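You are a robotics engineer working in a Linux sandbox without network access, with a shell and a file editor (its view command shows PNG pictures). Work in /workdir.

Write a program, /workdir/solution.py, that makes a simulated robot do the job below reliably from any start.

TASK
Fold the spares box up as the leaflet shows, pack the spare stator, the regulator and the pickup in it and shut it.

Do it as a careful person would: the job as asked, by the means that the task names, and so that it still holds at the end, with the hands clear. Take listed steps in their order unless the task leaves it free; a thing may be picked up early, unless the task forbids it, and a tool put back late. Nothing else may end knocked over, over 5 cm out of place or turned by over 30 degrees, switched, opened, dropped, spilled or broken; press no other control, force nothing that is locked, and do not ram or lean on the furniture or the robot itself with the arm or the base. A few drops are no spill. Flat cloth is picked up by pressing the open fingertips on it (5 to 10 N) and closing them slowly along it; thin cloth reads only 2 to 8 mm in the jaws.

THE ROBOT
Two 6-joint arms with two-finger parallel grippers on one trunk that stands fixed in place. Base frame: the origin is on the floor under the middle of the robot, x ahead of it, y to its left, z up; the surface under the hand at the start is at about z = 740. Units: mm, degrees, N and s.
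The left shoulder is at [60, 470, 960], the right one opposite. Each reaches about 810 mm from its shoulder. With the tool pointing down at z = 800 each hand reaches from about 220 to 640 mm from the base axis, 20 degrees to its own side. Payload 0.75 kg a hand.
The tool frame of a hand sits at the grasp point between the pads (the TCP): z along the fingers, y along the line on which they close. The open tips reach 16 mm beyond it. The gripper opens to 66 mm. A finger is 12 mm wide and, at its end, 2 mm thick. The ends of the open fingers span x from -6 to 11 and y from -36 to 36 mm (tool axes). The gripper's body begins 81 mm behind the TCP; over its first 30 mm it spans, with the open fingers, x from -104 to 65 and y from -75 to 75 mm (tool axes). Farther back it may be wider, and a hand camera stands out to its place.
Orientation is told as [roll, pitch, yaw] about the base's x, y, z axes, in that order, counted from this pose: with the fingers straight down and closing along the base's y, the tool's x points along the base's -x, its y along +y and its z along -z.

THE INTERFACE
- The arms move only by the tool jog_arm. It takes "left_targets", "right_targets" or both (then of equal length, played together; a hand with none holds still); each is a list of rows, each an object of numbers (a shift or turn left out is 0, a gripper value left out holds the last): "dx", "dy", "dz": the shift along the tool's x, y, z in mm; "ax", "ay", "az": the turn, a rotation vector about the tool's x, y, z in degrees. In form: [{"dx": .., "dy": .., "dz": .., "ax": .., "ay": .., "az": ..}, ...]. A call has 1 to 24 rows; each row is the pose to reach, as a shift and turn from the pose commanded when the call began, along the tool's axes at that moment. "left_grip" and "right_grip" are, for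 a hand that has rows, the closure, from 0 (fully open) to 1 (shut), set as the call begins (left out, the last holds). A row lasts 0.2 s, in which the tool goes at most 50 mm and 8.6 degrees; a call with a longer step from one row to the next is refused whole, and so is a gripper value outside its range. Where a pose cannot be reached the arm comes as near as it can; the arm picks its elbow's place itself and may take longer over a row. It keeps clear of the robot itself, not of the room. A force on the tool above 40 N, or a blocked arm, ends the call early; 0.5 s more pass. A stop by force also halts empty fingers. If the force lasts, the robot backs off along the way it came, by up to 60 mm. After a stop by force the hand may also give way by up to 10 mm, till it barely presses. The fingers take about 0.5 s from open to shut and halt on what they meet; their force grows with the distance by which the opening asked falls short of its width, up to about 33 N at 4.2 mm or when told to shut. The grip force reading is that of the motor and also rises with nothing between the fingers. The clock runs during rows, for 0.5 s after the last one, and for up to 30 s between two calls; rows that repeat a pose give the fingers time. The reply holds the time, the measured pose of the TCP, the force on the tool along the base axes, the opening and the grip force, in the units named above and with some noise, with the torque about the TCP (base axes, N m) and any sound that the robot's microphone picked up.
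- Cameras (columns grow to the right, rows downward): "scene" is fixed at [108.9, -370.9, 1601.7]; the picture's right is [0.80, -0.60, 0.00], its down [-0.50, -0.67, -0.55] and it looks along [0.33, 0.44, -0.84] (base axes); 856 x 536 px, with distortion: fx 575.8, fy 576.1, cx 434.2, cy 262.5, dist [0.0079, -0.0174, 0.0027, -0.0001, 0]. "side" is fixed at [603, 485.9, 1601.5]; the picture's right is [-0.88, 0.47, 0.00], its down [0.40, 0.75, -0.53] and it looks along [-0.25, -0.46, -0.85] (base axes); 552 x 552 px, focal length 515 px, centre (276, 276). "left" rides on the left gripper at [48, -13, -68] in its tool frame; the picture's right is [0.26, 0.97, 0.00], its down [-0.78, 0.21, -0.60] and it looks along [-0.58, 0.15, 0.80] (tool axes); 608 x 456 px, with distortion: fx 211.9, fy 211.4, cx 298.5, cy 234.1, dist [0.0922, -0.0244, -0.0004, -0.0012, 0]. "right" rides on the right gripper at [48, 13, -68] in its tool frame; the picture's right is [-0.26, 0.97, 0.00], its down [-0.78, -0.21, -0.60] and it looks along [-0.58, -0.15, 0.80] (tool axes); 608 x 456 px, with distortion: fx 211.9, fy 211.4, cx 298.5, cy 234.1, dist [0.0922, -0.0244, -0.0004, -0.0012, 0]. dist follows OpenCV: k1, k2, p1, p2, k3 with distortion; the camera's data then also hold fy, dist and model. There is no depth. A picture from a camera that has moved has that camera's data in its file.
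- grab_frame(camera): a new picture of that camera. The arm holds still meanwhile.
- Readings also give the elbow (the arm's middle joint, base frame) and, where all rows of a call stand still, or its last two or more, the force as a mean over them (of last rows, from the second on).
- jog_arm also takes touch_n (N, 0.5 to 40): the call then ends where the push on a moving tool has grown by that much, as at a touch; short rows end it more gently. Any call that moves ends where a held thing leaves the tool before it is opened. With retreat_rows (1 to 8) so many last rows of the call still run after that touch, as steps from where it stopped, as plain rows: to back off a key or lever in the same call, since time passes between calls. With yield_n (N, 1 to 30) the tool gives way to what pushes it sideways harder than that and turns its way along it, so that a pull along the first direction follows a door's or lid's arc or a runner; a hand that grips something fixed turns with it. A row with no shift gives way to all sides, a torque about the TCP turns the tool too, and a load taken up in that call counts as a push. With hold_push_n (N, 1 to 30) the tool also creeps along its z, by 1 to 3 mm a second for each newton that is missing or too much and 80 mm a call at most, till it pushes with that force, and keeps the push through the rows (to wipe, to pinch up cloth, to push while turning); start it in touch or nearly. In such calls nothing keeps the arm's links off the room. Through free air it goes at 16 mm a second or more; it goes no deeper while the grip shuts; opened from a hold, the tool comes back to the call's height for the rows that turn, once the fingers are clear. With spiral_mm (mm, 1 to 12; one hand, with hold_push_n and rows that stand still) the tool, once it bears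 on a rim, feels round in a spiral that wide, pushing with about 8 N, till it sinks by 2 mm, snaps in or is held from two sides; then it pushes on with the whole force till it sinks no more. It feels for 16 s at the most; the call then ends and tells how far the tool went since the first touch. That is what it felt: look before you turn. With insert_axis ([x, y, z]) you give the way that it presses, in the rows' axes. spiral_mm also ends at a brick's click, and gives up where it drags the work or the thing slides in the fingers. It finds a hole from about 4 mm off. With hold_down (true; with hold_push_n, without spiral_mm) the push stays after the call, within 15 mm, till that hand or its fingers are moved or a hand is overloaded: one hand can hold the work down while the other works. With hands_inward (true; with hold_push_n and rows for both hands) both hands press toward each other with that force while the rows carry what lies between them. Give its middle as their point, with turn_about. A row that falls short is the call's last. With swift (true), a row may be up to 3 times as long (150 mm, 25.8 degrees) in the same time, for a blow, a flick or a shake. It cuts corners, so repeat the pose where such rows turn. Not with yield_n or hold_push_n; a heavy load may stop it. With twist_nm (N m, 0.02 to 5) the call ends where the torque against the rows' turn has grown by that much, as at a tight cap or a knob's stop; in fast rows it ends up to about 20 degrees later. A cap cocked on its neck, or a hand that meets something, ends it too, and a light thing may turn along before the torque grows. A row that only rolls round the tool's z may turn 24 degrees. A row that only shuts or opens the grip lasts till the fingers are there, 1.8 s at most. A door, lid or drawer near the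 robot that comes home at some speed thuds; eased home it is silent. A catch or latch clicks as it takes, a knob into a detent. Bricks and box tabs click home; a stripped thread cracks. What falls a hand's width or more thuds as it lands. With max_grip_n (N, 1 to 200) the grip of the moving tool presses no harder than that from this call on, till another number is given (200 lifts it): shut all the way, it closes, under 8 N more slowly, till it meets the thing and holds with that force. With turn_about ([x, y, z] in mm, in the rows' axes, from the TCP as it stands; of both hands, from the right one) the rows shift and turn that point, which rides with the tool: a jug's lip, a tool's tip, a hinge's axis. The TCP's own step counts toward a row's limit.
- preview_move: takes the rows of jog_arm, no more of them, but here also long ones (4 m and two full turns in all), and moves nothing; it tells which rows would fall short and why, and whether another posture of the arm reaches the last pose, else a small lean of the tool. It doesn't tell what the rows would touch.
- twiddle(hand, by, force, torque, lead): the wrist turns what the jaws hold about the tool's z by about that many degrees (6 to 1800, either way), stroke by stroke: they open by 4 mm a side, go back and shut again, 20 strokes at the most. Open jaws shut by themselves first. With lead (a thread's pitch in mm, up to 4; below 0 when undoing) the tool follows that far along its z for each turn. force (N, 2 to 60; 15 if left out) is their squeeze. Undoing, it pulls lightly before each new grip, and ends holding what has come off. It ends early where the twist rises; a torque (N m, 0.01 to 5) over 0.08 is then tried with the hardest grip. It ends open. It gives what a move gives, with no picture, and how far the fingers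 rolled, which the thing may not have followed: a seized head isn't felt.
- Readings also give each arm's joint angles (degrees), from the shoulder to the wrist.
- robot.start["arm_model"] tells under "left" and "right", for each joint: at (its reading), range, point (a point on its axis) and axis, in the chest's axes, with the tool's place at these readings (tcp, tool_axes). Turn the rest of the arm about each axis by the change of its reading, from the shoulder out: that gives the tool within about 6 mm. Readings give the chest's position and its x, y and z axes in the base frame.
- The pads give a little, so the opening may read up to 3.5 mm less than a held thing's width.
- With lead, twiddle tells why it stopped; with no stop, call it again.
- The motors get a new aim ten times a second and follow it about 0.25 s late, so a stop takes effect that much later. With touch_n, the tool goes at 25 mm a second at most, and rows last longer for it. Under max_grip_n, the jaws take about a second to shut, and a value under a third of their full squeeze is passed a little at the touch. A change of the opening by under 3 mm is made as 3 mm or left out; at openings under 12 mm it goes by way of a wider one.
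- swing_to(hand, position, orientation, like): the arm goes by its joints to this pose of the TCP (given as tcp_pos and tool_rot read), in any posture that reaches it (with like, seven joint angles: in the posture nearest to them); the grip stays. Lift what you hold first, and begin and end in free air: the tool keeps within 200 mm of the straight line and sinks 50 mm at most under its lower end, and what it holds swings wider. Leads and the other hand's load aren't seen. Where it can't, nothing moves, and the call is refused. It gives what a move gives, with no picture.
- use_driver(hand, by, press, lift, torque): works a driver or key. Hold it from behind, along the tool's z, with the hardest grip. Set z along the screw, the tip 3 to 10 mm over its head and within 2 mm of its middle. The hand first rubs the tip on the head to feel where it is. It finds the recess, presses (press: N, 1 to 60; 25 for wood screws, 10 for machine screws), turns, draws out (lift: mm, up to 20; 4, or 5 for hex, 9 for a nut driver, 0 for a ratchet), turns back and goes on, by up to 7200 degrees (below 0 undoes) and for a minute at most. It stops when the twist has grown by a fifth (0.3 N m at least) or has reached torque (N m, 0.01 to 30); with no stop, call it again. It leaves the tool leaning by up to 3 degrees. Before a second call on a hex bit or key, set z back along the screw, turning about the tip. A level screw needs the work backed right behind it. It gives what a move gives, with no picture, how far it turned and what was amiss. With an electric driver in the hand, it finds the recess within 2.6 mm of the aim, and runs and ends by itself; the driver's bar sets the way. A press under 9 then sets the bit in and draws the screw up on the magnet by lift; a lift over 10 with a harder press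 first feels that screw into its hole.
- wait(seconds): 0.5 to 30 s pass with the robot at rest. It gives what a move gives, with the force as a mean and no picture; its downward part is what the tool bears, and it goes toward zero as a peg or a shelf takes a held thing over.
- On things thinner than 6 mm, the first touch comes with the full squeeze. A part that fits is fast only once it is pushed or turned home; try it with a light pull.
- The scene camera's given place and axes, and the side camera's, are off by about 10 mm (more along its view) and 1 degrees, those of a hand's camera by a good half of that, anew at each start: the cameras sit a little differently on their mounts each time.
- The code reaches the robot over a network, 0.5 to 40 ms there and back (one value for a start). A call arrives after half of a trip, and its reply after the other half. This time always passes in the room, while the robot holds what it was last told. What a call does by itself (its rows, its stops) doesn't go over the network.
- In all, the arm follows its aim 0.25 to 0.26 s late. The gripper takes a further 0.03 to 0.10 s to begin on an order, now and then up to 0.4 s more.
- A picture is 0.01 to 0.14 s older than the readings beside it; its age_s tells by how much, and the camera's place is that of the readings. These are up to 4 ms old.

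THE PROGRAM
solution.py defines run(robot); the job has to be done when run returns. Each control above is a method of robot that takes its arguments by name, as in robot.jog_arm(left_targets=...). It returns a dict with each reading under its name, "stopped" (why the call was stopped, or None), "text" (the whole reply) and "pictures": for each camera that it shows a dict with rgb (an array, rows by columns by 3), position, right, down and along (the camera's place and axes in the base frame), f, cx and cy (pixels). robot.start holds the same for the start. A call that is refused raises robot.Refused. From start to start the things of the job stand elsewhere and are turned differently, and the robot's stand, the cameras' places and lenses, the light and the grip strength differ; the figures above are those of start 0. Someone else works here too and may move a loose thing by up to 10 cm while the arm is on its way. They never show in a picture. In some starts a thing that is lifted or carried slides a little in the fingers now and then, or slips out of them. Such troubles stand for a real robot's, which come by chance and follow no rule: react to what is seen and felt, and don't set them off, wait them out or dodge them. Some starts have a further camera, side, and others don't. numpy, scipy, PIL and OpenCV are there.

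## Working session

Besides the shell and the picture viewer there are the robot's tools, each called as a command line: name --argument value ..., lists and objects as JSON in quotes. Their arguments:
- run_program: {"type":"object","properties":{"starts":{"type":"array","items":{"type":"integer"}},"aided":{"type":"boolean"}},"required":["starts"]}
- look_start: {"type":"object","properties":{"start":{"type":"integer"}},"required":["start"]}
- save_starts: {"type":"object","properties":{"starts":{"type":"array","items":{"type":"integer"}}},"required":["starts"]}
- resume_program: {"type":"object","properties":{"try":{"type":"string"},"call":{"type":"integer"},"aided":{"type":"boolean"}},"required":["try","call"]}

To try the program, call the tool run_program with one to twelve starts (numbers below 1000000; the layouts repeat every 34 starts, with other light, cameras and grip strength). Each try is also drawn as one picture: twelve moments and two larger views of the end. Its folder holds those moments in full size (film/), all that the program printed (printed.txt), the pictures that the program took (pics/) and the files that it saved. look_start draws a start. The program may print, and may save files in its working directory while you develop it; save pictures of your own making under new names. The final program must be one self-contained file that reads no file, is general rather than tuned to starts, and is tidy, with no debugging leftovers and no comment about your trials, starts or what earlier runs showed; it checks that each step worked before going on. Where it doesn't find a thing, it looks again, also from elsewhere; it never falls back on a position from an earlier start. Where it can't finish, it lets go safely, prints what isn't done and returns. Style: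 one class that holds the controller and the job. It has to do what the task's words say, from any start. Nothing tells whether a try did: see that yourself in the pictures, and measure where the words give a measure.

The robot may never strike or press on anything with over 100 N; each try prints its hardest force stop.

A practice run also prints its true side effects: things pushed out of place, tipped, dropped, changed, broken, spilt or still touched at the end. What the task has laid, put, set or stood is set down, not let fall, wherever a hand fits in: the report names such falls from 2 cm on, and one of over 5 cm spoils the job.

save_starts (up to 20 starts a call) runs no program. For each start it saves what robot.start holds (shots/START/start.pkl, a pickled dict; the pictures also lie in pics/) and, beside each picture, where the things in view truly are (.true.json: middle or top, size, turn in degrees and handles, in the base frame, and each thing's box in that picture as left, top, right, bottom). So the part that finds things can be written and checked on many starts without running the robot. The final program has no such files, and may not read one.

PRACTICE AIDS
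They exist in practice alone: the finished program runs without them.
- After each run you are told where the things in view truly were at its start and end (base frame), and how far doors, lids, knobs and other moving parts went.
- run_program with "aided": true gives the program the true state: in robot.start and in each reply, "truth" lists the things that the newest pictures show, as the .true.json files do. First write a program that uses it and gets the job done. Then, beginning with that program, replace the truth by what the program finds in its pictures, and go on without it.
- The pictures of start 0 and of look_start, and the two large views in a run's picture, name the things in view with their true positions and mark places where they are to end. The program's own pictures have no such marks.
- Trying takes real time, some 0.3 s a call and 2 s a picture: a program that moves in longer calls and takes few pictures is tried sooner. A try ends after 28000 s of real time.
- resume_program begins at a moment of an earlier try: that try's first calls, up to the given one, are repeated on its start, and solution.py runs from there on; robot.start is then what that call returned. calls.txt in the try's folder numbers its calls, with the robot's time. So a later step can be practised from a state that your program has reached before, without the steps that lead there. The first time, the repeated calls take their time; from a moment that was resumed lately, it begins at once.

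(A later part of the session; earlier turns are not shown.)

```bash
cd /workdir && wc -l dev/*.py && cat dev/a_head.py dev/b_motion.py
```

```text
   167 dev/a_head.py
   206 dev/b_motion.py
   326 dev/c_vision.py
   146 dev/cc_parts.py
   365 dev/d_fold.py
    23 dev/e1.py
    16 dev/e10.py
    17 dev/e11.py
    13 dev/e12.py
    20 dev/e13.py
    20 dev/e14.py
    24 dev/e15.py
     5 dev/e16.py
    26 dev/e2.py
    18 dev/e3.py
    16 dev/e4.py
    20 dev/e5.py
    24 dev/e6.py
    19 dev/e7.py
    13 dev/e8.py
    20 dev/e9.py
   221 dev/e_pack.py
    29 dev/exp_cal.py
   214 dev/f_job.py
     3 dev/g0.py
     7 dev/g1.py
   128 dev/x_dev.py
  2106 total
"""Folds the spares box from its flat blank, packs the three spares and shuts it.

Units are mm, degrees and N. The box frame has its origin on the table under the middle of the
floor, u across the blank, v along it toward the lid, and z up.
"""
import contextlib
import itertools

import cv2
import numpy as np
from scipy.ndimage import map_coordinates
from scipy.spatial.transform import Rotation


class SparesBoxJob:
    HANDS = ("left", "right")
    TABLE = 740.0
    CARD = 3.0
    TIP = 16.0
    DOWN = np.diag([-1.0, 1.0, -1.0])
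    JOINTS = [0, 1, 3, 4, 5, 6]

    # Panels of the blank: parent, a point on the crease, the crease's axis, convex outline.
    PANELS = {
        "floor": (None, None, None, [(-96.5, -76.6), (96.5, -76.6), (96.5, 76.8), (-96.5, 76.8)]),
        "front": ("floor", (0, -76.6), (-1, 0), [(-96, -127.5), (96, -127.5), (96, -76.6), (-96, -76.6)]),
        "top": ("front", (0, -127.5), (-1, 0), [(-93, -134.4), (93, -134.4), (93, -127.5), (-93, -127.5)]),
        "inner": ("top", (0, -134.4), (-1, 0), [(-91, -183.2), (91, -183.2), (93, -134.4), (-93, -134.4)]),
        "back": ("floor", (0, 76.8), (1, 0), [(-96, 76.8), (96, 76.8), (96, 127.7), (-96, 127.7)]),
        "lid": ("back", (0, 127.7), (1, 0), [(-91.8, 127.7), (91.8, 127.7), (91.8, 271.1), (-91.8, 271.1)]),
        "flap": ("lid", (0, 271.1), (1, 0), [(-87, 271.1), (87, 271.1), (76, 313.3), (-76, 313.3)]),
    }
    for s, mark in ((1, "+"), (-1, "-")):
        for name, parent, point, axis, outline in (
                ("side", "floor", (96.5, 0), (0, -s), [(96.5, -73.2), (147.7, -73.2), (147.7, 73.2), (96.5, 73.2)]),
                ("front ear", "side" + mark, (0, -73.2), (-1, 0),
                 [(99.5, -132), (136, -132), (145.6, -113), (145.6, -73.2), (99.5, -73.2)]),
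                ("back ear", "side" + mark, (0, 73.2), (1, 0),
                 [(99.5, 73.2), (145.6, 73.2), (145.6, 113), (136, 132), (99.5, 132)]),
                ("wing", "lid", (91.8, 0), (0, -s),
                 [(91.8, 135), (103, 139), (114, 148), (125, 163), (135, 181), (135, 248.5), (91.8, 264.5)])):
            PANELS[name + mark] = (parent, (s * point[0], point[1]), axis, (np.array(outline) * (s, 1))[::s])
    del s, mark, name, parent, point, axis, outline
    CREASES = list(PANELS)[1:]

    # Parts: outer radius, the turn after which they look the same;
    # the jaws' opening, the width that they then hold, the tips' height and the grip's distance from
    # the middle; their place in the box and the tool's yaw there.
    PARTS = {
        "stator": {"radius": 40, "period": 45, "open": 44, "held": (18, 34),
                   "height": 9, "offset": 25, "goal": (-38, 2), "yaw": -90},
        "regulator": {"radius": 38, "period": 360, "open": 66, "held": (48, 62),
                      "height": 6, "offset": 0, "goal": (46, 14), "yaw": 0},
        "pickup": {"radius": 28, "period": 180, "open": 66, "held": (15, 58),
                   "height": 7, "offset": 0, "goal": (44, -38), "yaw": -90},
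    }

    class Unfinished(Exception):
        """A step that could not be done."""

    class Setback(Exception):
        """A try at a step that went wrong."""

    def __init__(self, robot):
        self.robot = robot
        self.reading = dict(robot.start)
        self.arm = robot.start["arm_model"]
        self.links = {h: self.measure_links(h) for h in self.HANDS}
        self.mount = {h: self.camera_mount(h, robot.start["pictures"][h]) for h in self.HANDS}
        self.fixed_cameras = [c for c in robot.start["pictures"] if c not in self.HANDS]
        self.setup_model()
        self.setup_motion()
        self.clicks = 0
        self.holds = {}  # how a hand holds the box down
        self.loose = {}  # the creases that the step in hand can change, with their ranges
        self.places = {}  # x, y and yaw of each part
        self.packed = set()
        self.carried = None  # the part in the right hand, and the pose in which it was gripped
        self.edge = self.vacant = None  # the table's near edge, and the spots that are free for a part

    # ------------------------------------------------------------------ geometry

    @staticmethod
    def turn(vector):
        """Rotation matrix of a rotation vector in degrees."""
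        x, y, z = np.radians(np.asarray(vector, float))
        return cv2.Rodrigues(np.array([x, y, z]))[0]

    @staticmethod
    def turn_of(matrix):
        return Rotation.from_matrix(matrix).as_rotvec(degrees=True)

    @classmethod
    def tool(cls, yaw, tilt=0.0, toward=0.0):
        """Tool axes: fingers down, turned by yaw, then tilted so that they point toward an azimuth."""
        a = np.radians(toward)
        return cls.turn([tilt * np.sin(a), -tilt * np.cos(a), 0]) @ cls.turn([0, 0, yaw]) @ cls.DOWN

    @staticmethod
    def yaw_of(axes):
        return np.degrees(np.arctan2(-axes[0, 1], axes[1, 1]))

    def forward(self, hand, q):
        """TCP, tool axes, joint axes and joint places for the six joint angles q."""
        model = self.arm[hand]
        rot, shift, axes, points = np.eye(3), np.array([0.0, 0.0, 960.0]), [], []
        for angle, j in zip(q, self.JOINTS):
            axis, point = np.array(model["axis"][j]), np.array(model["point"][j])
            axes.append(rot @ axis)
            points.append(rot @ point + shift)
            step = self.turn(axis / np.linalg.norm(axis) * (angle - model["at"][j]))
            shift = shift + rot @ (point - step @ point)
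            rot = rot @ step
        return rot @ model["tcp"] + shift, rot @ np.array(model["tool_axes"]).T, np.array(axes), np.array(points)

    def jacobian(self, hand, q):
        p, R, axes, points = self.forward(hand, q)
        return p, R, np.vstack([np.radians(np.cross(axes, p - points).T), axes.T])

    def measure_links(self, hand):
        """The shoulder's place, the links' lengths and the arm's axes with all joints at zero."""
        tcp, axes, joint_axes, points = self.forward(hand, np.zeros(6))
        upper, fore = points[2] - points[1], points[4] - points[2]
        return {"shoulder": points[1], "upper": np.linalg.norm(upper), "fore": np.linalg.norm(fore),
                "hand": np.linalg.norm(tcp - points[4]), "axes": axes,
                "signs": np.round(joint_axes[np.arange(6), [2, 1, 1, 2, 1, 2]]),
                "lean": np.degrees([np.arctan2(upper[0], upper[2]), np.arctan2(fore[0], fore[2])]),
                "limits": np.array(self.arm[hand]["range"])[self.JOINTS]}

    def inverse(self, hand, pose, near=None):
        """Joint angles for a pose, and the room in degrees that the tightest joint has left."""
        links = self.links[hand]
        wrist = pose[0] - links["hand"] * pose[1][:, 2] - links["shoulder"]
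        a, b, span = links["upper"], links["fore"], np.linalg.norm(wrist)
        reach = min(span, a + b - 0.01)
        azimuth = np.degrees(np.arctan2(wrist[1], wrist[0]))
        upper = np.degrees(np.arccos(wrist[2] / span) - np.arccos((a * a + reach * reach - b * b) / (2 * a * reach)))
        bend = np.degrees(np.arccos((reach * reach - a * a - b * b) / (2 * a * b)))
        shoulder, pitch = upper - links["lean"][0], upper + bend - links["lean"][1]
        rest = (self.turn([0, 0, azimuth]) @ self.turn([0, pitch, 0])).T @ pose[1] @ links["axes"].T
        flex = np.degrees(np.arccos(np.clip(rest[2, 2], -1, 1)))
        roll, spin = np.degrees([np.arctan2(rest[1, 2], rest[0, 2]), np.arctan2(rest[2, 1], -rest[2, 0])])
        options = [(np.array([azimuth, shoulder, pitch - shoulder, roll + flip, flex * (1 - flip / 90), spin + flip])
                    * links["signs"] + 180) % 360 - 180 for flip in (0, 180)]
        if near is None:
            q = min(options, key=lambda q: abs(q[3]) + 100 * (q[4] < 0))
        else:
            q = min((near + (q - near + 180) % 360 - 180 for q in options), key=lambda q: np.abs(q - near).sum())
        return q, min(np.min(q - links["limits"][:, 0]), np.min(links["limits"][:, 1] - q), (a + b - 8 - span) / 2)

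    def joints(self, hand):
        return np.array(self.reading[hand + "_joint angles"])[self.JOINTS]

    def read_pose(self, hand):
        rot = Rotation.from_euler("xyz", self.reading[hand + "_tool_rot"], degrees=True).as_matrix()
        return np.array(self.reading[hand + "_tcp_pos"], float), rot @ self.DOWN

    def corrected(self, hand, pose, q, offsets):
        """The pose to which the joints' offsets carry a pose that is read at the angles q."""
        p0, R0 = self.forward(hand, q)[:2]
        p1, R1 = self.forward(hand, q + offsets)[:2]
        return pose[0] + p1 - p0, R1 @ R0.T @ pose[1]

    def pose(self, hand):
        """Where the TCP truly is."""
        return self.corrected(hand, self.read_pose(hand), self.joints(hand), self.state[self.slot[hand]][:6])

    # ------------------------------------------------------------------ motion

    STIFFNESS = np.radians([60.0, 200.0, 190.0, 15.0, 60.0, 10.0])  # N m a degree

    def setup_motion(self):
        """Each joint trails its command by a sag, and by a play against the way that it last went."""
        self.command = {h: self.read_pose(h) for h in self.HANDS}
        self.aim = {h: self.joints(h) for h in self.HANDS}
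        self.way = {h: np.zeros(6) for h in self.HANDS}
        self.push = {h: np.zeros(3) for h in self.HANDS}
        self.shut_jaws = {h: False for h in self.HANDS}
        self.trail = {h: np.zeros((6, 2)) for h in self.HANDS}
        self.trail_cov = {h: np.tile(np.diag([0.3, 0.1]) ** 2, (6, 1, 1)) for h in self.HANDS}

    def between(self, a, b, share):
        return a[0] + share * (b[0] - a[0]), self.turn(share * self.turn_of(b[1] @ a[1].T)) @ a[1]

    def gap(self, a, b):
        """Shift and turn from pose a to pose b."""
        return np.r_[b[0] - a[0], self.turn_of(b[1] @ a[1].T)]

    def note(self, reply):
        self.reading.update(reply)
        self.clicks += str(reply.get("heard")).count("click")
        return reply

    def offsets(self, hand):
        return self.state[self.slot[hand][:6]]

    def aimed(self, hand):
        """The true pose at which the hand was last aimed."""
        return self.forward(hand, self.aim[hand] + self.offsets(hand))[:2]

    def lead(self, hand, q, way, push):
        """By how much the command has to lie ahead of the angles q to get there and push."""
        p, _, J = self.jacobian(hand, q)
        out = np.linalg.norm((p - self.links[hand]["shoulder"])[:2]) / 500
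        sag = np.array([0, 0.25 - 0.6 * out ** 2, 0, 0, 0, 0]) + self.trail[hand][:, 0]
        play = np.array([0.35, 0.3 + 0.5 * out ** 2, 0.42, 0.1, 0.12, 0.3]) + self.trail[hand][:, 1]
        return sag + np.maximum(play, 0) * way + np.degrees(J[:3].T) @ push / 1000 / self.STIFFNESS

    def send(self, rows, **options):
        """Plays rows of poses, as the readings would show them."""
        targets = {}
        for hand, poses in rows.items():
            p0, R0 = self.command[hand]
            steps = [np.r_[R0.T @ (p - p0), self.turn_of(R0.T @ R)].tolist() for p, R in poses]
            targets[hand + "_targets"] = [dict(zip(("dx", "dy", "dz", "ax", "ay", "az"), s)) for s in steps]
        self.shut_jaws.update({h: options[h + "_grip"] == 1 for h in rows if h + "_grip" in options})
        reply = self.note(self.robot.jog_arm(**targets, **options))
        done = not reply["stopped"] and "short" not in reply["text"]
        if done:
            self.command.update({hand: poses[-1] for hand, poses in rows.items()})
            return
        for hand in self.HANDS:
            self.command[hand], self.aim[hand] = self.read_pose(hand), self.joints(hand)
            self.way[hand], self.push[hand] = np.zeros(6), np.zeros(3)
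            self.trail_cov[hand][:, 0, 0] += 0.5
        raise self.Setback(reply["stopped"] or "a pose was out of reach")

    def drive(self, courses, push=None, free=False, rest=0, **options):
        """Leads the joints through rows of angles. With free, what they miss by is taken as friction."""
        rows = {}
        for hand, course in courses.items():
            force = np.asarray((push or {}).get(hand, np.zeros(3)), float)
            forces = force if force.ndim == 2 else [force] * len(course)
            rows[hand] = []
            for q, force in zip(course, forces):
                step = q - self.aim[hand]
                self.way[hand] = np.clip(self.way[hand] + step / 0.04, -1, 1)
                self.trail_cov[hand][:, 0, 0] += 0.001 * np.abs(step[:3]).sum()
                self.aim[hand], self.push[hand] = q, force
                rows[hand].append(self.forward(hand, q + self.lead(hand, q, self.way[hand], force))[:2])
        rows = self.subdivide({h: self.command[h] for h in rows}, rows, 49, 8.4)
        rows = {hand: poses + poses[-1:] * rest for hand, poses in rows.items()}
        for first in range(0, len(next(iter(rows.values()))), 24):
            self.send({hand: poses[first:first + 24] for hand, poses in rows.items()}, **options)
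        for hand in courses if free else ():
            for j, miss in enumerate(self.joint_miss(hand)):
                H, P = np.array([1, self.way[hand][j]]), self.trail_cov[hand][j] + np.diag([0.06, 0.02]) ** 2
                gain = P @ H / (H @ P @ H + 0.05 ** 2)
                self.trail[hand][j] = np.clip(self.trail[hand][j] + gain * miss, (-2, -0.4), (2, 0.4))
                self.trail_cov[hand][j] = P - np.outer(gain, H @ P)

    def joint_miss(self, hand):
        return self.aim[hand] - self.joints(hand)

    def subdivide(self, starts, paths, step, turn):
        """Cuts paths of equal length into rows of at most step mm and turn degrees."""
        rows = {hand: [] for hand in paths}
        for k in range(len(next(iter(paths.values())))):
            ends = {h: (path[k - 1] if k else starts[h], path[k]) for h, path in paths.items()}
            gaps = [self.gap(*pair) for pair in ends.values()]
            count = max(max(np.linalg.norm(g[:3]) / step, np.linalg.norm(g[3:]) / turn, 0.1) for g in gaps)
            count = int(np.ceil(count))
            for hand, pair in ends.items():
                rows[hand] += [self.between(*pair, (i + 1) / count) for i in range(count)]
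        return rows

    def solve(self, hand, pose, near=None):
        q, room = self.inverse(hand, pose, near)
        if room < 0:
            raise self.Setback(f"the {hand} arm can't reach {np.round(pose[0])}")
        return q

    def move(self, paths, step=8.0, **options):
        """Moves hands along straight lines through true poses, step mm a row."""
        courses = {}
        for hand, poses in self.subdivide({h: self.aimed(h) for h in paths}, paths, step, 5).items():
            q, courses[hand] = self.aim[hand] + self.offsets(hand), []
            for pose in poses:
                q = self.solve(hand, pose, q)
                courses[hand].append(q - self.offsets(hand))
        self.drive(courses, **options)

    def travel(self, targets, **options):
        """Moves hands through free air by their joints, easing in at the end."""
        ends = {h: self.solve(h, pose) - self.offsets(h) for h, pose in targets.items()}
        count = int(max(np.max(np.abs(ends[h] - self.aim[h]) / (3, 3, 4, 7, 6, 7.5)) for h in ends)) + 1
        shares = np.r_[np.arange(1, count), count - 0.4, count - 0.1, count] / count
        courses = {h: [self.aim[h] + s * (q - self.aim[h]) for s in shares] for h, q in ends.items()}
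        self.drive(courses, free=True, **options)

    def rise(self, hand, height):
        """Lifts a hand straight up till its fingertips are that far over the table."""
        self.holds.pop(hand, None)
        p, R = self.pose(hand)
        lift = self.TABLE + height - p[2] - self.TIP * R[2, 2]
        if lift > 5:
            self.move({hand: [(p + (0, 0, 5), R), (p + (0, 0, lift), R)]}, step=25)

    def park(self, hand, R=None):
        """Takes a hand out of the other's way, and there turns it about to suit the tool axes R."""
        self.rise(hand, 90)
        spot = np.array([350.0, 300.0 if hand == "left" else -300.0, self.TABLE + 190])
        for axes in (self.aimed(hand)[1], R):
            if axes is not None:
                pose = max(((spot, self.tool(self.yaw_of(axes) + turn)) for turn in (0, -20, 20)),
                           key=lambda pose: min(self.inverse(hand, pose)[1], 5))
                if np.linalg.norm(self.gap(self.aimed(hand), pose)) > 15:
                    self.travel({hand: pose})

    def approach(self, hand, pose, height=90):
        """Brings a hand to a pose from straight above."""
        lift = max(0, self.TABLE + height - pose[0][2] - self.TIP * pose[1][2, 2])
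        above = pose[0] + (0, 0, lift), pose[1]
        gap = self.gap(self.aimed(hand), above)
        if np.linalg.norm(gap[3:]) > 100:
            self.park(hand, pose[1])
        if np.linalg.norm(gap[:2]) > 30 or np.linalg.norm(gap[3:]) > 12:
            self.rise(hand, height)
            self.travel({hand: above})
        if np.linalg.norm(self.gap(self.aimed(hand), pose)) > 0.1:
            self.move({hand: [pose]}, step=20, free=True)

    def miss(self, hand):
        """From where the fingertips are to where they were aimed."""
        (p0, R0), (p1, R1) = self.pose(hand), self.aimed(hand)
        return p1 - p0 + self.TIP * (R1[:, 2] - R0[:, 2])

    def effort(self, hand):
        """The force with which the hand pushes, from how far its joints are held off their aim."""
        give = np.degrees(self.jacobian(hand, self.aim[hand])[2][:3].T) / 1000 / self.STIFFNESS[:, None]
        return self.push[hand] + np.linalg.lstsq(give, self.joint_miss(hand), rcond=None)[0]

    def settle(self, *hands, within=1.0):
        """Corrects the command until hands in free air are where they were aimed."""
        for _ in range(4):
            hands = [h for h in hands if np.linalg.norm(self.miss(h)) > within]
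            if not hands:
                return True
            for hand in hands:
                miss = self.joint_miss(hand)
                self.way[hand] = np.where(np.abs(miss) > (0.07, 0.07, 0.1, 0.3, 0.2, 0.6), np.sign(miss), self.way[hand])
            self.drive({h: [self.aim[h]] for h in hands}, free=True)
        return False

    def synchronise(self, hand):
        """Tells the arm its pose in absolute terms, so that its command is exactly known."""
        p, R = self.read_pose(hand)
        orientation = Rotation.from_matrix(R @ self.DOWN).as_euler("xyz", degrees=True)
        self.note(self.robot.swing_to(hand=hand, position=p.tolist(), orientation=orientation.tolist(),
                                      like=list(self.reading[hand + "_joint angles"])))
        self.command[hand], self.aim[hand] = (p, R), self.joints(hand)

    def grip(self, hand, width, **options):
        closure = {hand + "_grip": float(np.clip(1 - width / 66.0, 0, 1))}
        self.send({hand: [self.command[hand]]}, **closure, **options)

    def level_frame(self):
        return self.box_frame()[0], self.turn([0, 0, self.state[self.slot["box"][5]]])

    def at(self, point, R, side=0.0):
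        """The TCP pose that puts the fingertip at y = side on a point, both given in the box frame."""
        origin, axes = self.level_frame()
        return origin + axes @ (np.asarray(point, float) - R @ (3, side, self.TIP)), axes @ R

    def tip(self, hand, side=0.0):
        """Where the fingertip at y = side is in the box frame."""
        (p, R), (origin, axes) = self.pose(hand), self.level_frame()
        return axes.T @ (p + R @ (3, side, self.TIP) - origin)

    def force(self, vector):
        """A force given in the box frame, along the base's axes."""
        return np.asarray(vector, float) @ self.level_frame()[1].T
```

```bash
cd /workdir && cat dev/d_fold.py
```

```text
    # ------------------------------------------------------------------ handling the card

    def angle(self, crease):
        return self.state[self.slot[crease]]

    def other(self, hand):
        return self.HANDS[hand == "left"]

    def place(self):
        """The box's x, y and yaw on the table."""
        return self.state[self.slot["place"]]

    def measure(self, views, creases, shifted):
        """Fits the box's place, and some creases within their ranges of angles. Tells whether the views agree."""
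        before = self.state.copy(), self.cov.copy()
        self.loosen(self.slot["place"], shifted)
        for crease in list(creases) * min(len(creases), 2):
            angles = np.arange(creases[crease][0], creases[crease][1] + 1, 3.0)
            scores = self.scan(views, self.varied(self.slot[crease], angles))
            self.state[self.slot[crease]] = angles[np.argmax(scores - 0.003 * np.abs(angles - self.angle(crease)))]
            self.loosen(self.slot[crease], 4)
        result = self.fit(views, (20, 12, 8, 5, 3, 2, 1.5))
        agreed = result["share"] > 0.27 and result["count"] > 40
        self.state, self.cov = (result["state"], result["cov"]) if agreed else before
        return agreed

    def guess_creases(self, views, creases):
        """Sets some creases to the combination of angles that suits the views best."""
        if creases:
            slots = [self.slot[crease] for crease in creases]
            ranges = [np.linspace(*limits, round(100 ** (1 / max(2, len(creases))))) for limits in creases.values()]
            states = self.varied(slots, [self.state[slots], *itertools.product(*ranges)])
            self.state = states[np.argmax(self.scan(views, states))]

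    def search(self, views, creases):
        """Finds the box in some views wherever it now is. Tells whether they agree."""
        before = self.state.copy(), self.cov.copy()
        yaws = self.place()[2] + np.arange(-45, 46, 3.0)
        for _ in range(2):
            self.guess_creases(views, creases)
            self.state[self.slot["place"]] = self.search_box(views, yaws)
        self.guess_creases(views, creases)
        if self.measure(views, creases, (15, 15, 6)) and self.measure(views, creases, (4, 4, 2)):
            return True
        self.state, self.cov = before
        return False

    def look(self, creases=None, cameras=None, shifted=(4, 4, 2), anywhere=False):
        """Measures the box, with the other cameras too if the given ones don't suffice."""
        views, every = {}, (*self.HANDS, *self.fixed_cameras)
        for group in dict.fromkeys((cameras or every, every)):
            views.update({camera: self.grab(camera) for camera in group if camera not in views})
            if self.measure(list(views.values()), creases or {}, shifted):
                return
        if not (anywhere and self.search(list(views.values()), {})):
            raise self.Setback("the box isn't seen where it was")

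    def relocate(self):
        """With the hands free, finds the box wherever it now is."""
        for hand in (None, *self.HANDS):
            if hand:
                self.travel({hand: (np.array([350.0, 90 if hand == "left" else -130, 990]), self.aimed(hand)[1])})
            views = [self.grab(camera) for camera in (*self.HANDS, *self.fixed_cameras)]
            if hand:
                self.park(hand)
            if self.search(views, self.loose):
                return
        raise self.Setback("the box isn't to be seen")

    def touch_down(self, hand, point, R, side=0.0, within=1.5):
        """Sets a fingertip down on a point of the box frame. Returns the height at which it reads there."""
        corner = max(-(R @ (x, 2 * np.sign(side), 0))[2] for x in (-9, 8))
        point = np.array(point, float) + (0, 0, corner)
        self.move({hand: [self.at(point + (0, 0, 9), R, side)]}, free=True)
        self.settle(hand, within=within)
        for depth in (-1, 3, 7):
            self.move({hand: [self.at(point - (0, 0, depth), R, side)]}, step=4, push={hand: (0, 0, -3)})
            if self.effort(hand)[2] < -2:
                self.aim[hand] = self.joints(hand)
                return self.tip(hand, side)[2]
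        raise self.Setback("the fingertip met nothing")

    def bear(self, hand, down, across=(0, 0)):
        """Sets the force with which a hand presses where it stands, across being in the box frame."""
        (p, R), aimed = self.pose(hand), self.aimed(hand)[1]
        pose = p + self.TIP * (R[:, 2] - aimed[:, 2]), aimed
        self.move({hand: [pose] * 2}, push={hand: self.force((*across, -down))})

    def hold(self, hand, u, v, tilt=28.0, narrow=False, turned=0.0, alone=True):
        """Presses the card onto the table with both fingertips, set apart across the box or else together."""
        if self.holds.get(hand) == (u, v, turned):
            return
        way, turn = 1 if hand == "right" else -1, self.turn([0, 0, turned])
        R = turn @ self.tool(0 if narrow else 90 * way, tilt, 90 * way)
        if alone:
            self.park(self.other(hand))
        self.rise(hand, 90)
        self.approach(hand, self.at(turn @ (u, v, 80), R))
        self.grip(hand, 0 if narrow else 66)
        self.look(cameras=(hand, "scene"))
        self.touch_down(hand, turn @ (u, v, self.CARD), R, within=5)
        self.bear(hand, 10)
        self.holds[hand] = u, v, turned

    def drag(self, goal):
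        """Slides the box under the hands that hold it down, toward an x, y and yaw on the table."""
        def fingertips():
            ends = [p + side * R[:, 1] for p, R in map(self.pose, self.holds) for side in (-33, 33)]
            return np.array(ends) @ (1, 1j, 0)

        def carried(pose, place):
            turn = self.turn([0, 0, place[2] - start[2]])
            return np.r_[place[:2], 0] + turn @ (pose[0] - np.r_[start[:2], 0]), turn @ pose[1]

        for hand in self.holds:
            self.bear(hand, 10)
        poses, before = {hand: self.pose(hand) for hand in self.holds}, fingertips()
        start, aim = self.place(), np.array(goal, float)
        for _ in range(2):
            miss = goal - self.place()
            if np.linalg.norm(miss[:2]) < 4 and abs(miss[2]) < 1.5:
                break
            places = np.linspace(aim - miss, aim, int(abs(miss[2]) / 10) + 2)[1:]
            paths = {hand: [carried(pose, place) for place in places] for hand, pose in poses.items()}
            ways = {hand: (path[-1][0] - self.pose(hand)[0])[:2] for hand, path in paths.items()}
            self.move(paths, push={h: (*(4.5 * way / max(np.linalg.norm(way), 5)), -10) for h, way in ways.items()})
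            after = fingertips()
            turned = np.angle(np.vdot(before - before.mean(), after - after.mean()))
            middle = after.mean() + np.exp(1j * turned) * (complex(*start[:2]) - before.mean())
            self.state[self.slot["place"]] = middle.real, middle.imag, start[2] + np.degrees(turned)
            aim += np.clip(goal - self.place(), (-10, -10, -5), (10, 10, 5))
        for hand in self.holds:
            self.bear(hand, 10)
        self.look(shifted=(10, 10, 8), anywhere=True)

    def flap_frame(self, hinge, outward):
        """For a flap: a function from (distance, lift, angle) to the box frame, and its outward direction."""
        out = self.turn([0, 0, outward])[:, 0]

        def point(distance, lift, angle):
            c, s = np.cos(np.radians(angle)), np.sin(np.radians(angle))
            return np.r_[hinge, 1.5] + (distance * c - lift * s) * out + (0, 0, distance * s + lift * c)

        return point, out

    def start_flap(self, hand, hinge, outward, length, R, force=10.0, top=40.0):
        """Presses a fingertip against the edge of a flat flap and lifts it, so that it stays ajar."""
        point, out = self.flap_frame(hinge, outward)
        side = 33.0 * np.sign(R[:, 1] @ out)
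        landing = point(length + 5, -1.5, 0)
        above = landing + (0, 0, 52) - 70 * (R[:, 2] @ out) * out
        self.approach(hand, self.at(above, R, side))
        self.grip(hand, 66)
        self.look(cameras=self.HANDS)
        table = self.touch_down(hand, landing, R, side)
        if table > 9:
            raise self.Setback("the fingertip came down on the card")
        bias = np.array([0, 0, table])
        edge = self.at(point(length, -1.5, 0) + bias, R, side)
        self.move({hand: [edge] * 2}, step=3, push={hand: self.force(-force * out + (0, 0, -3))})
        if self.tip(hand, side)[2] > table + 0.6:
            pushes = [self.force(-a * out + (0, 0, -b)) for a, b in [(4, 8)] * 3 + [(force, 5)] * 2]
            self.move({hand: [edge] * 5}, push={hand: np.array(pushes)})
        self.move({hand: [edge] * 2}, push={hand: self.force(-force * out + (0, 0, -0.5))})
        angles = np.degrees(np.r_[0.3:3:0.5, 3:9:1.0, 9:np.radians(top) * length:max(2.5, length / 30)] / length)
        pushes = [self.force(point(-force, min(a / 2, 140 / length), a) - point(0, 0, a)) for a in angles]
        self.move({hand: [self.at(point(length, -1.5, a) + bias, R, side) for a in angles]}, step=50,
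                  push={hand: np.array(pushes)})
        self.move({hand: [self.at(point(length + 8, 0, top) + (0, 0, 15), R, side),
                          self.at(landing + (0, 0, max(50, point(length, 0, top)[2])), R, side)]})
        return table

    def raise_flap(self, hand, hinge, outward, length, R, ajar, table, over, lean=0.0):
        """Gets a fingertip under a flap that stands ajar and folds it over to the given angle."""
        point, out = self.flap_frame(hinge, outward)
        sign = np.sign(R[:, 1] @ out)
        bias = np.array([0, 0, table])
        under = min(14.0, point(length, -1.5, ajar)[2] - 1)

        def pose(a, half=12.0):
            axes = self.turn(np.cross((0, 0, 1), out) * np.interp(a, (50, 125), (0, lean))) @ R
            if a > 90:
                spot = point(length - np.interp(a, (100, 135), (16, 11)), -2, a)
            else:
                spot = point(length, -1.5, a) + np.interp(a, (45, 80), (under, 16)) * R[:, 2] / -R[2, 2]
            return self.at(spot + bias, axes, sign * half)

        def push(a, force=4.5):
            if a < 80:
                return self.force(-np.interp(a, (45, 75), (6, force)) * out + (0, 0, np.interp(a, (20, 70), (3, 0))))
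            across = min(force, 2 + 0.6 * force) * np.sin(np.radians(a))
            return self.force(-across * out + (0, 0, force * np.cos(np.radians(a))))

        start = pose(ajar, 33)
        self.approach(hand, (start[0] + self.force(10 * out), start[1]))
        self.grip(hand, 66)
        self.settle(hand)
        self.move({hand: [start] * 2}, step=3, push={hand: self.force(-5 * out)})
        angles = np.r_[np.arange(ajar, 75, 5), max(ajar, 78)]
        self.move({hand: [pose(a, 33) for a in angles]}, step=50, push={hand: np.array([push(a) for a in angles])})
        angles = np.r_[np.arange(114, over, 7), over]
        self.move({hand: [pose(a) for a in angles]}, step=50, push={hand: np.array([push(a) for a in angles])},
                  **{hand + "_grip": 1 - 24 / 66})
        for force in range(8, 21, 3):
            arm = self.tip(hand, sign * 12) - bias - point(0, 0, 0)
            reached = np.degrees(np.arctan2(arm[2], arm @ out)) + 3
            if reached > over - 1:
                break
            self.move({hand: [pose(over)] * 2}, push={hand: push(over, force)})
        back = over - 72
        self.move({hand: [pose(a) for a in np.linspace(over, back, 9)]}, step=12)
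        p, axes = self.aimed(hand)
        self.move({hand: [(p + self.force(7 * out + (0, 0, 10)), axes), (p + self.force(7 * out + (0, 0, 35)), axes)]})

    def panel_point(self, panel, point, **angles):
        """Where a point of the flat blank is in the box frame, with some creases at other angles."""
        state = self.state.copy()
        for crease, angle in angles.items():
            state[self.slot[crease]] = angle
        (p, R), (origin, axes) = self.panel_frames(state)[panel], self.level_frame()
        return axes.T @ (p + R @ np.r_[point, self.CARD / 2] - origin)

    def fold_ear(self, hand, ear, over):
        """Takes an ear by its upper edge and swings it in."""
        s, end = 1 if ear[-1] == "+" else -1, 1 if ear.startswith("back") else -1
        side, spot = "side" + ear[-1], (134 * s, 115 * end)

        def pose(angle, lean, above=0.0):
            point = self.panel_point(ear, spot, **{ear: angle, side: lean})
            return self.at(point + (0, 0, above), self.tool(s * end * (max(angle, -15) - 90)))

        start, lean = self.angle(ear), self.angle(side)
        self.grip(hand, 36)
        self.approach(hand, pose(start, lean, 50))
        self.look({ear: (start - 15, start + 15), side: (lean - 12, lean + 12)}, self.HANDS)
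        start, lean = self.angle(ear), self.angle(side)
        self.move({hand: [pose(start, lean)]}, free=True)
        self.settle(hand, within=2)
        self.grip(hand, 0)
        self.move({hand: [pose(a, 83) for a in np.linspace(start, over, 24)]}, step=20)
        self.move({hand: [pose(a, 83) for a in np.linspace(over, over - 75, 8)]}, step=20)
        self.grip(hand, 36)
        self.move({hand: [pose(over - 75, 83, 50)]}, step=20)
        self.state[self.slot[ear]] = over - 80

    def shift(self, hand, goal):
        """Drags the box, which the hand holds down, to the goal. One hand can turn it only a little."""
        steer = 9 if abs(self.holds[hand][1]) < 100 else 2
        beyond = np.zeros(3)
        for slack in (1.2, 1.4, 1.7, 2, 2.4):
            miss = goal - self.place()
            if np.linalg.norm(miss[:2]) < 10 * slack and (abs(miss[2]) < 5 * slack or steer < 5):
                return
            self.park(self.other(hand))
            self.drag(self.place() + np.clip(miss + beyond, (-300, -300, -steer), (300, 300, steer)))
            beyond = np.clip(goal - self.place(), (-8, -8, -4), (8, 8, 4)) * 0.7
        raise self.Setback("the box doesn't follow the hand")

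    def bring_near(self, goal, reach, turn):
        """Brings the box within that reach and turn of the goal. To turn it, each hand sets a fingertip on it."""
        for _ in range(9):
            miss = goal - self.place()
            distance, askew = np.linalg.norm(miss[:2]), abs(miss[2]) > turn
            if distance > (85 if askew else reach):
                v, tilt = (18, 15) if self.angle("side+") > 45 else (45, 0)
                self.hold("left", 0, v, tilt, turned=180 * (abs(miss[2]) > 90))
                self.shift("left", goal - askew * np.r_[55 * miss[:2] / distance, miss[2]])
            elif askew:
                stroke = np.clip(miss[2], -46, 46)
                for hand, v in ("left", 112), ("right", -112):
                    self.hold(hand, 0, v, 20, narrow=True, turned=miss[2] - stroke / 2, alone=v > 0)
                self.drag(goal if stroke == miss[2] else self.place() + (0, 0, stroke))
            else:
                return
        raise self.Setback("the box doesn't follow the hands")

    def tow(self, goal):
        """Takes the box by its front wall and slides it to an x, y and yaw on the table."""
        for slack in (1.2, 1.2, 1.6, 2):
            miss = goal - self.place()
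            if np.linalg.norm(miss[:2]) < 10 * slack and abs(miss[2]) < 4 * slack:
                return
            self.park("left")
            self.rise("right", 90)
            self.grip("right", 36)
            self.approach("right", self.at((0, -73, 80), self.tool(0)))
            self.look(cameras=("right", "scene"))
            self.move({"right": [self.at((0, -73, 34), self.tool(0))]}, free=True)
            self.grip("right", 0)
            if self.reading["right_width"] < 4:
                raise self.Setback("the jaws missed the front wall")
            self.state[self.slot["place"]] = goal
            self.move({"right": [self.at((0, -73, 34), self.tool(0))]}, free=True)
            self.settle("right", within=3)
            self.grip("right", 36)
            self.rise("right", 90)
            self.look(shifted=(10, 10, 8), anywhere=True)
        raise self.Setback("the box doesn't follow the hand")

    def roll_front(self, hand):
        """From behind the raised front wall, rolls the inner wall over the ears and down."""
        def pose(v, z, tilt, side=20):
            return self.at((0, v, z), self.tool(0, tilt, 90), side)

        _, v, z = self.panel_point("inner", (0, -183))
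        self.approach(hand, pose(v - 30, z + 20, 36, 0))
        self.grip(hand, 0)
        self.move({hand: [pose(v - 14, z - 16, 36, 0)]}, free=True)
        self.move({hand: [pose(v + 2, z - 16, 36, 0)] * 2}, step=4, push={hand: self.force((0, 3, 0))})
        angles = np.linspace(np.arctan2(z - 16, -79 - v), np.pi / 2, 20)[1:]
        radii = np.interp(angles, (0.6, 1.4), (np.hypot(z - 16, -79 - v) - 2, 82))
        self.move({hand: [pose(-79 - r * np.cos(a), r * np.sin(a), 38, 0) for a, r in zip(angles, radii)]},
                  push={hand: self.force((0, 2.5, 0))})
        self.move({hand: [pose(-79, 82, 40)]}, step=7, push={hand: self.force((0, 2.5, 0))}, **{hand + "_grip": 1 - 40 / 66})

        def arc(first, last, hinge, push):
            angles = np.radians(np.linspace(first, last, int(abs(last - first) / 8) + 1))
            self.move({hand: [pose(hinge + 31 * np.sin(a), 53 + 30 * np.cos(a), np.interp(a, (0.3, 1.3), (40, 25)))
                              for a in angles]}, step=50, push={hand: self.force(push)})

        # Pushed past upright, the wall levers the ears under the inner wall: it has to come back in time.
        arc(8, 40, -75, (0, 4, -1))
        for hinge in (-77, -80, -83, -75):
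            arc(48, 72, hinge, (0, 0, -2))
            arc(80, 112, hinge, (0, 0, -3))
            if self.miss(hand)[2] > -5:
                break
            arc(96, 48, hinge - 2, (0, 0, 0))
        else:
            raise self.Setback("the inner wall doesn't pass the ears")
        arc(120, 128, -75, (0, -2, -4))
        self.move({hand: [pose(-51, 24, 12), pose(-52, 16, 0)]}, step=4, push={hand: self.force((0, -1, 0))})

    def lock_front(self, hand):
        """Pinches the rolled wall and rocks it till both of its tabs have clicked into the floor."""
        self.grip(hand, 0)
        for k, tilt in enumerate((8, 14, 2, -5) + (8, -5) * 3 + (14, -7) * 3):
            if self.clicks >= 2 and k % 2 == 0:
                break
            self.move({hand: [self.at((0, -70, 18), self.tool(0, tilt, 90))] * 2}, step=4)
        self.move({hand: [self.at((0, -71, 18), self.tool(0))]}, step=4)
        self.grip(hand, 36)
        self.rise(hand, 90)

    def behind(self, point):
        """The pose in which the shut fingers come from behind the box to a point of its frame."""
        return self.at(point, self.tool(0, 40, -90), -2)

    def raise_back(self, hand, table):
        """Lifts the lid out of the way with the shut fingers and pushes the back wall upright."""
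        lid, wall = self.flap_frame((0, 127.7), 90)[0], self.flap_frame((0, 76.8), 90)[0]
        flank, bias = np.array([0, 0.29, 0.96]), np.array([0, 0, table])
        ajar = self.angle("back") + self.angle("lid")
        path = [lid(143, 0, a) - min(22, lid(143, 0, a)[2] - 4) * flank for a in np.arange(min(ajar, 70), 73, 5)]
        path += [lid(121, 0, a) for a in (80, 90, 100)]
        self.grip(hand, 0)
        self.approach(hand, self.behind(path[0] + (0, 27, table)))
        self.move({hand: [self.behind(point + bias) for point in path]}, step=15, push={hand: self.force((0, -1, 0))})
        self.move({hand: [self.behind(point + bias) for point in ((0, 121, 45), (0, 133, 22), (0, 136, 7))]}, step=12)
        angles = np.r_[6, 8:89:5]
        path = [wall(52, -1.5, a) - np.interp(a, (20, 75), (0, 10)) * flank for a in angles]
        pushes = [(0, -np.interp(a, (25, 55), (5, 1.5)), np.interp(a, (25, 55), (1.5, 0))) for a in angles]
        self.move({hand: [self.behind(point + bias) for point in path]}, step=50, push={hand: self.force(pushes)})
        self.move({hand: [self.behind(point) for point in ((0, 125, 38), (0, 200, 60))]}, step=12)
```

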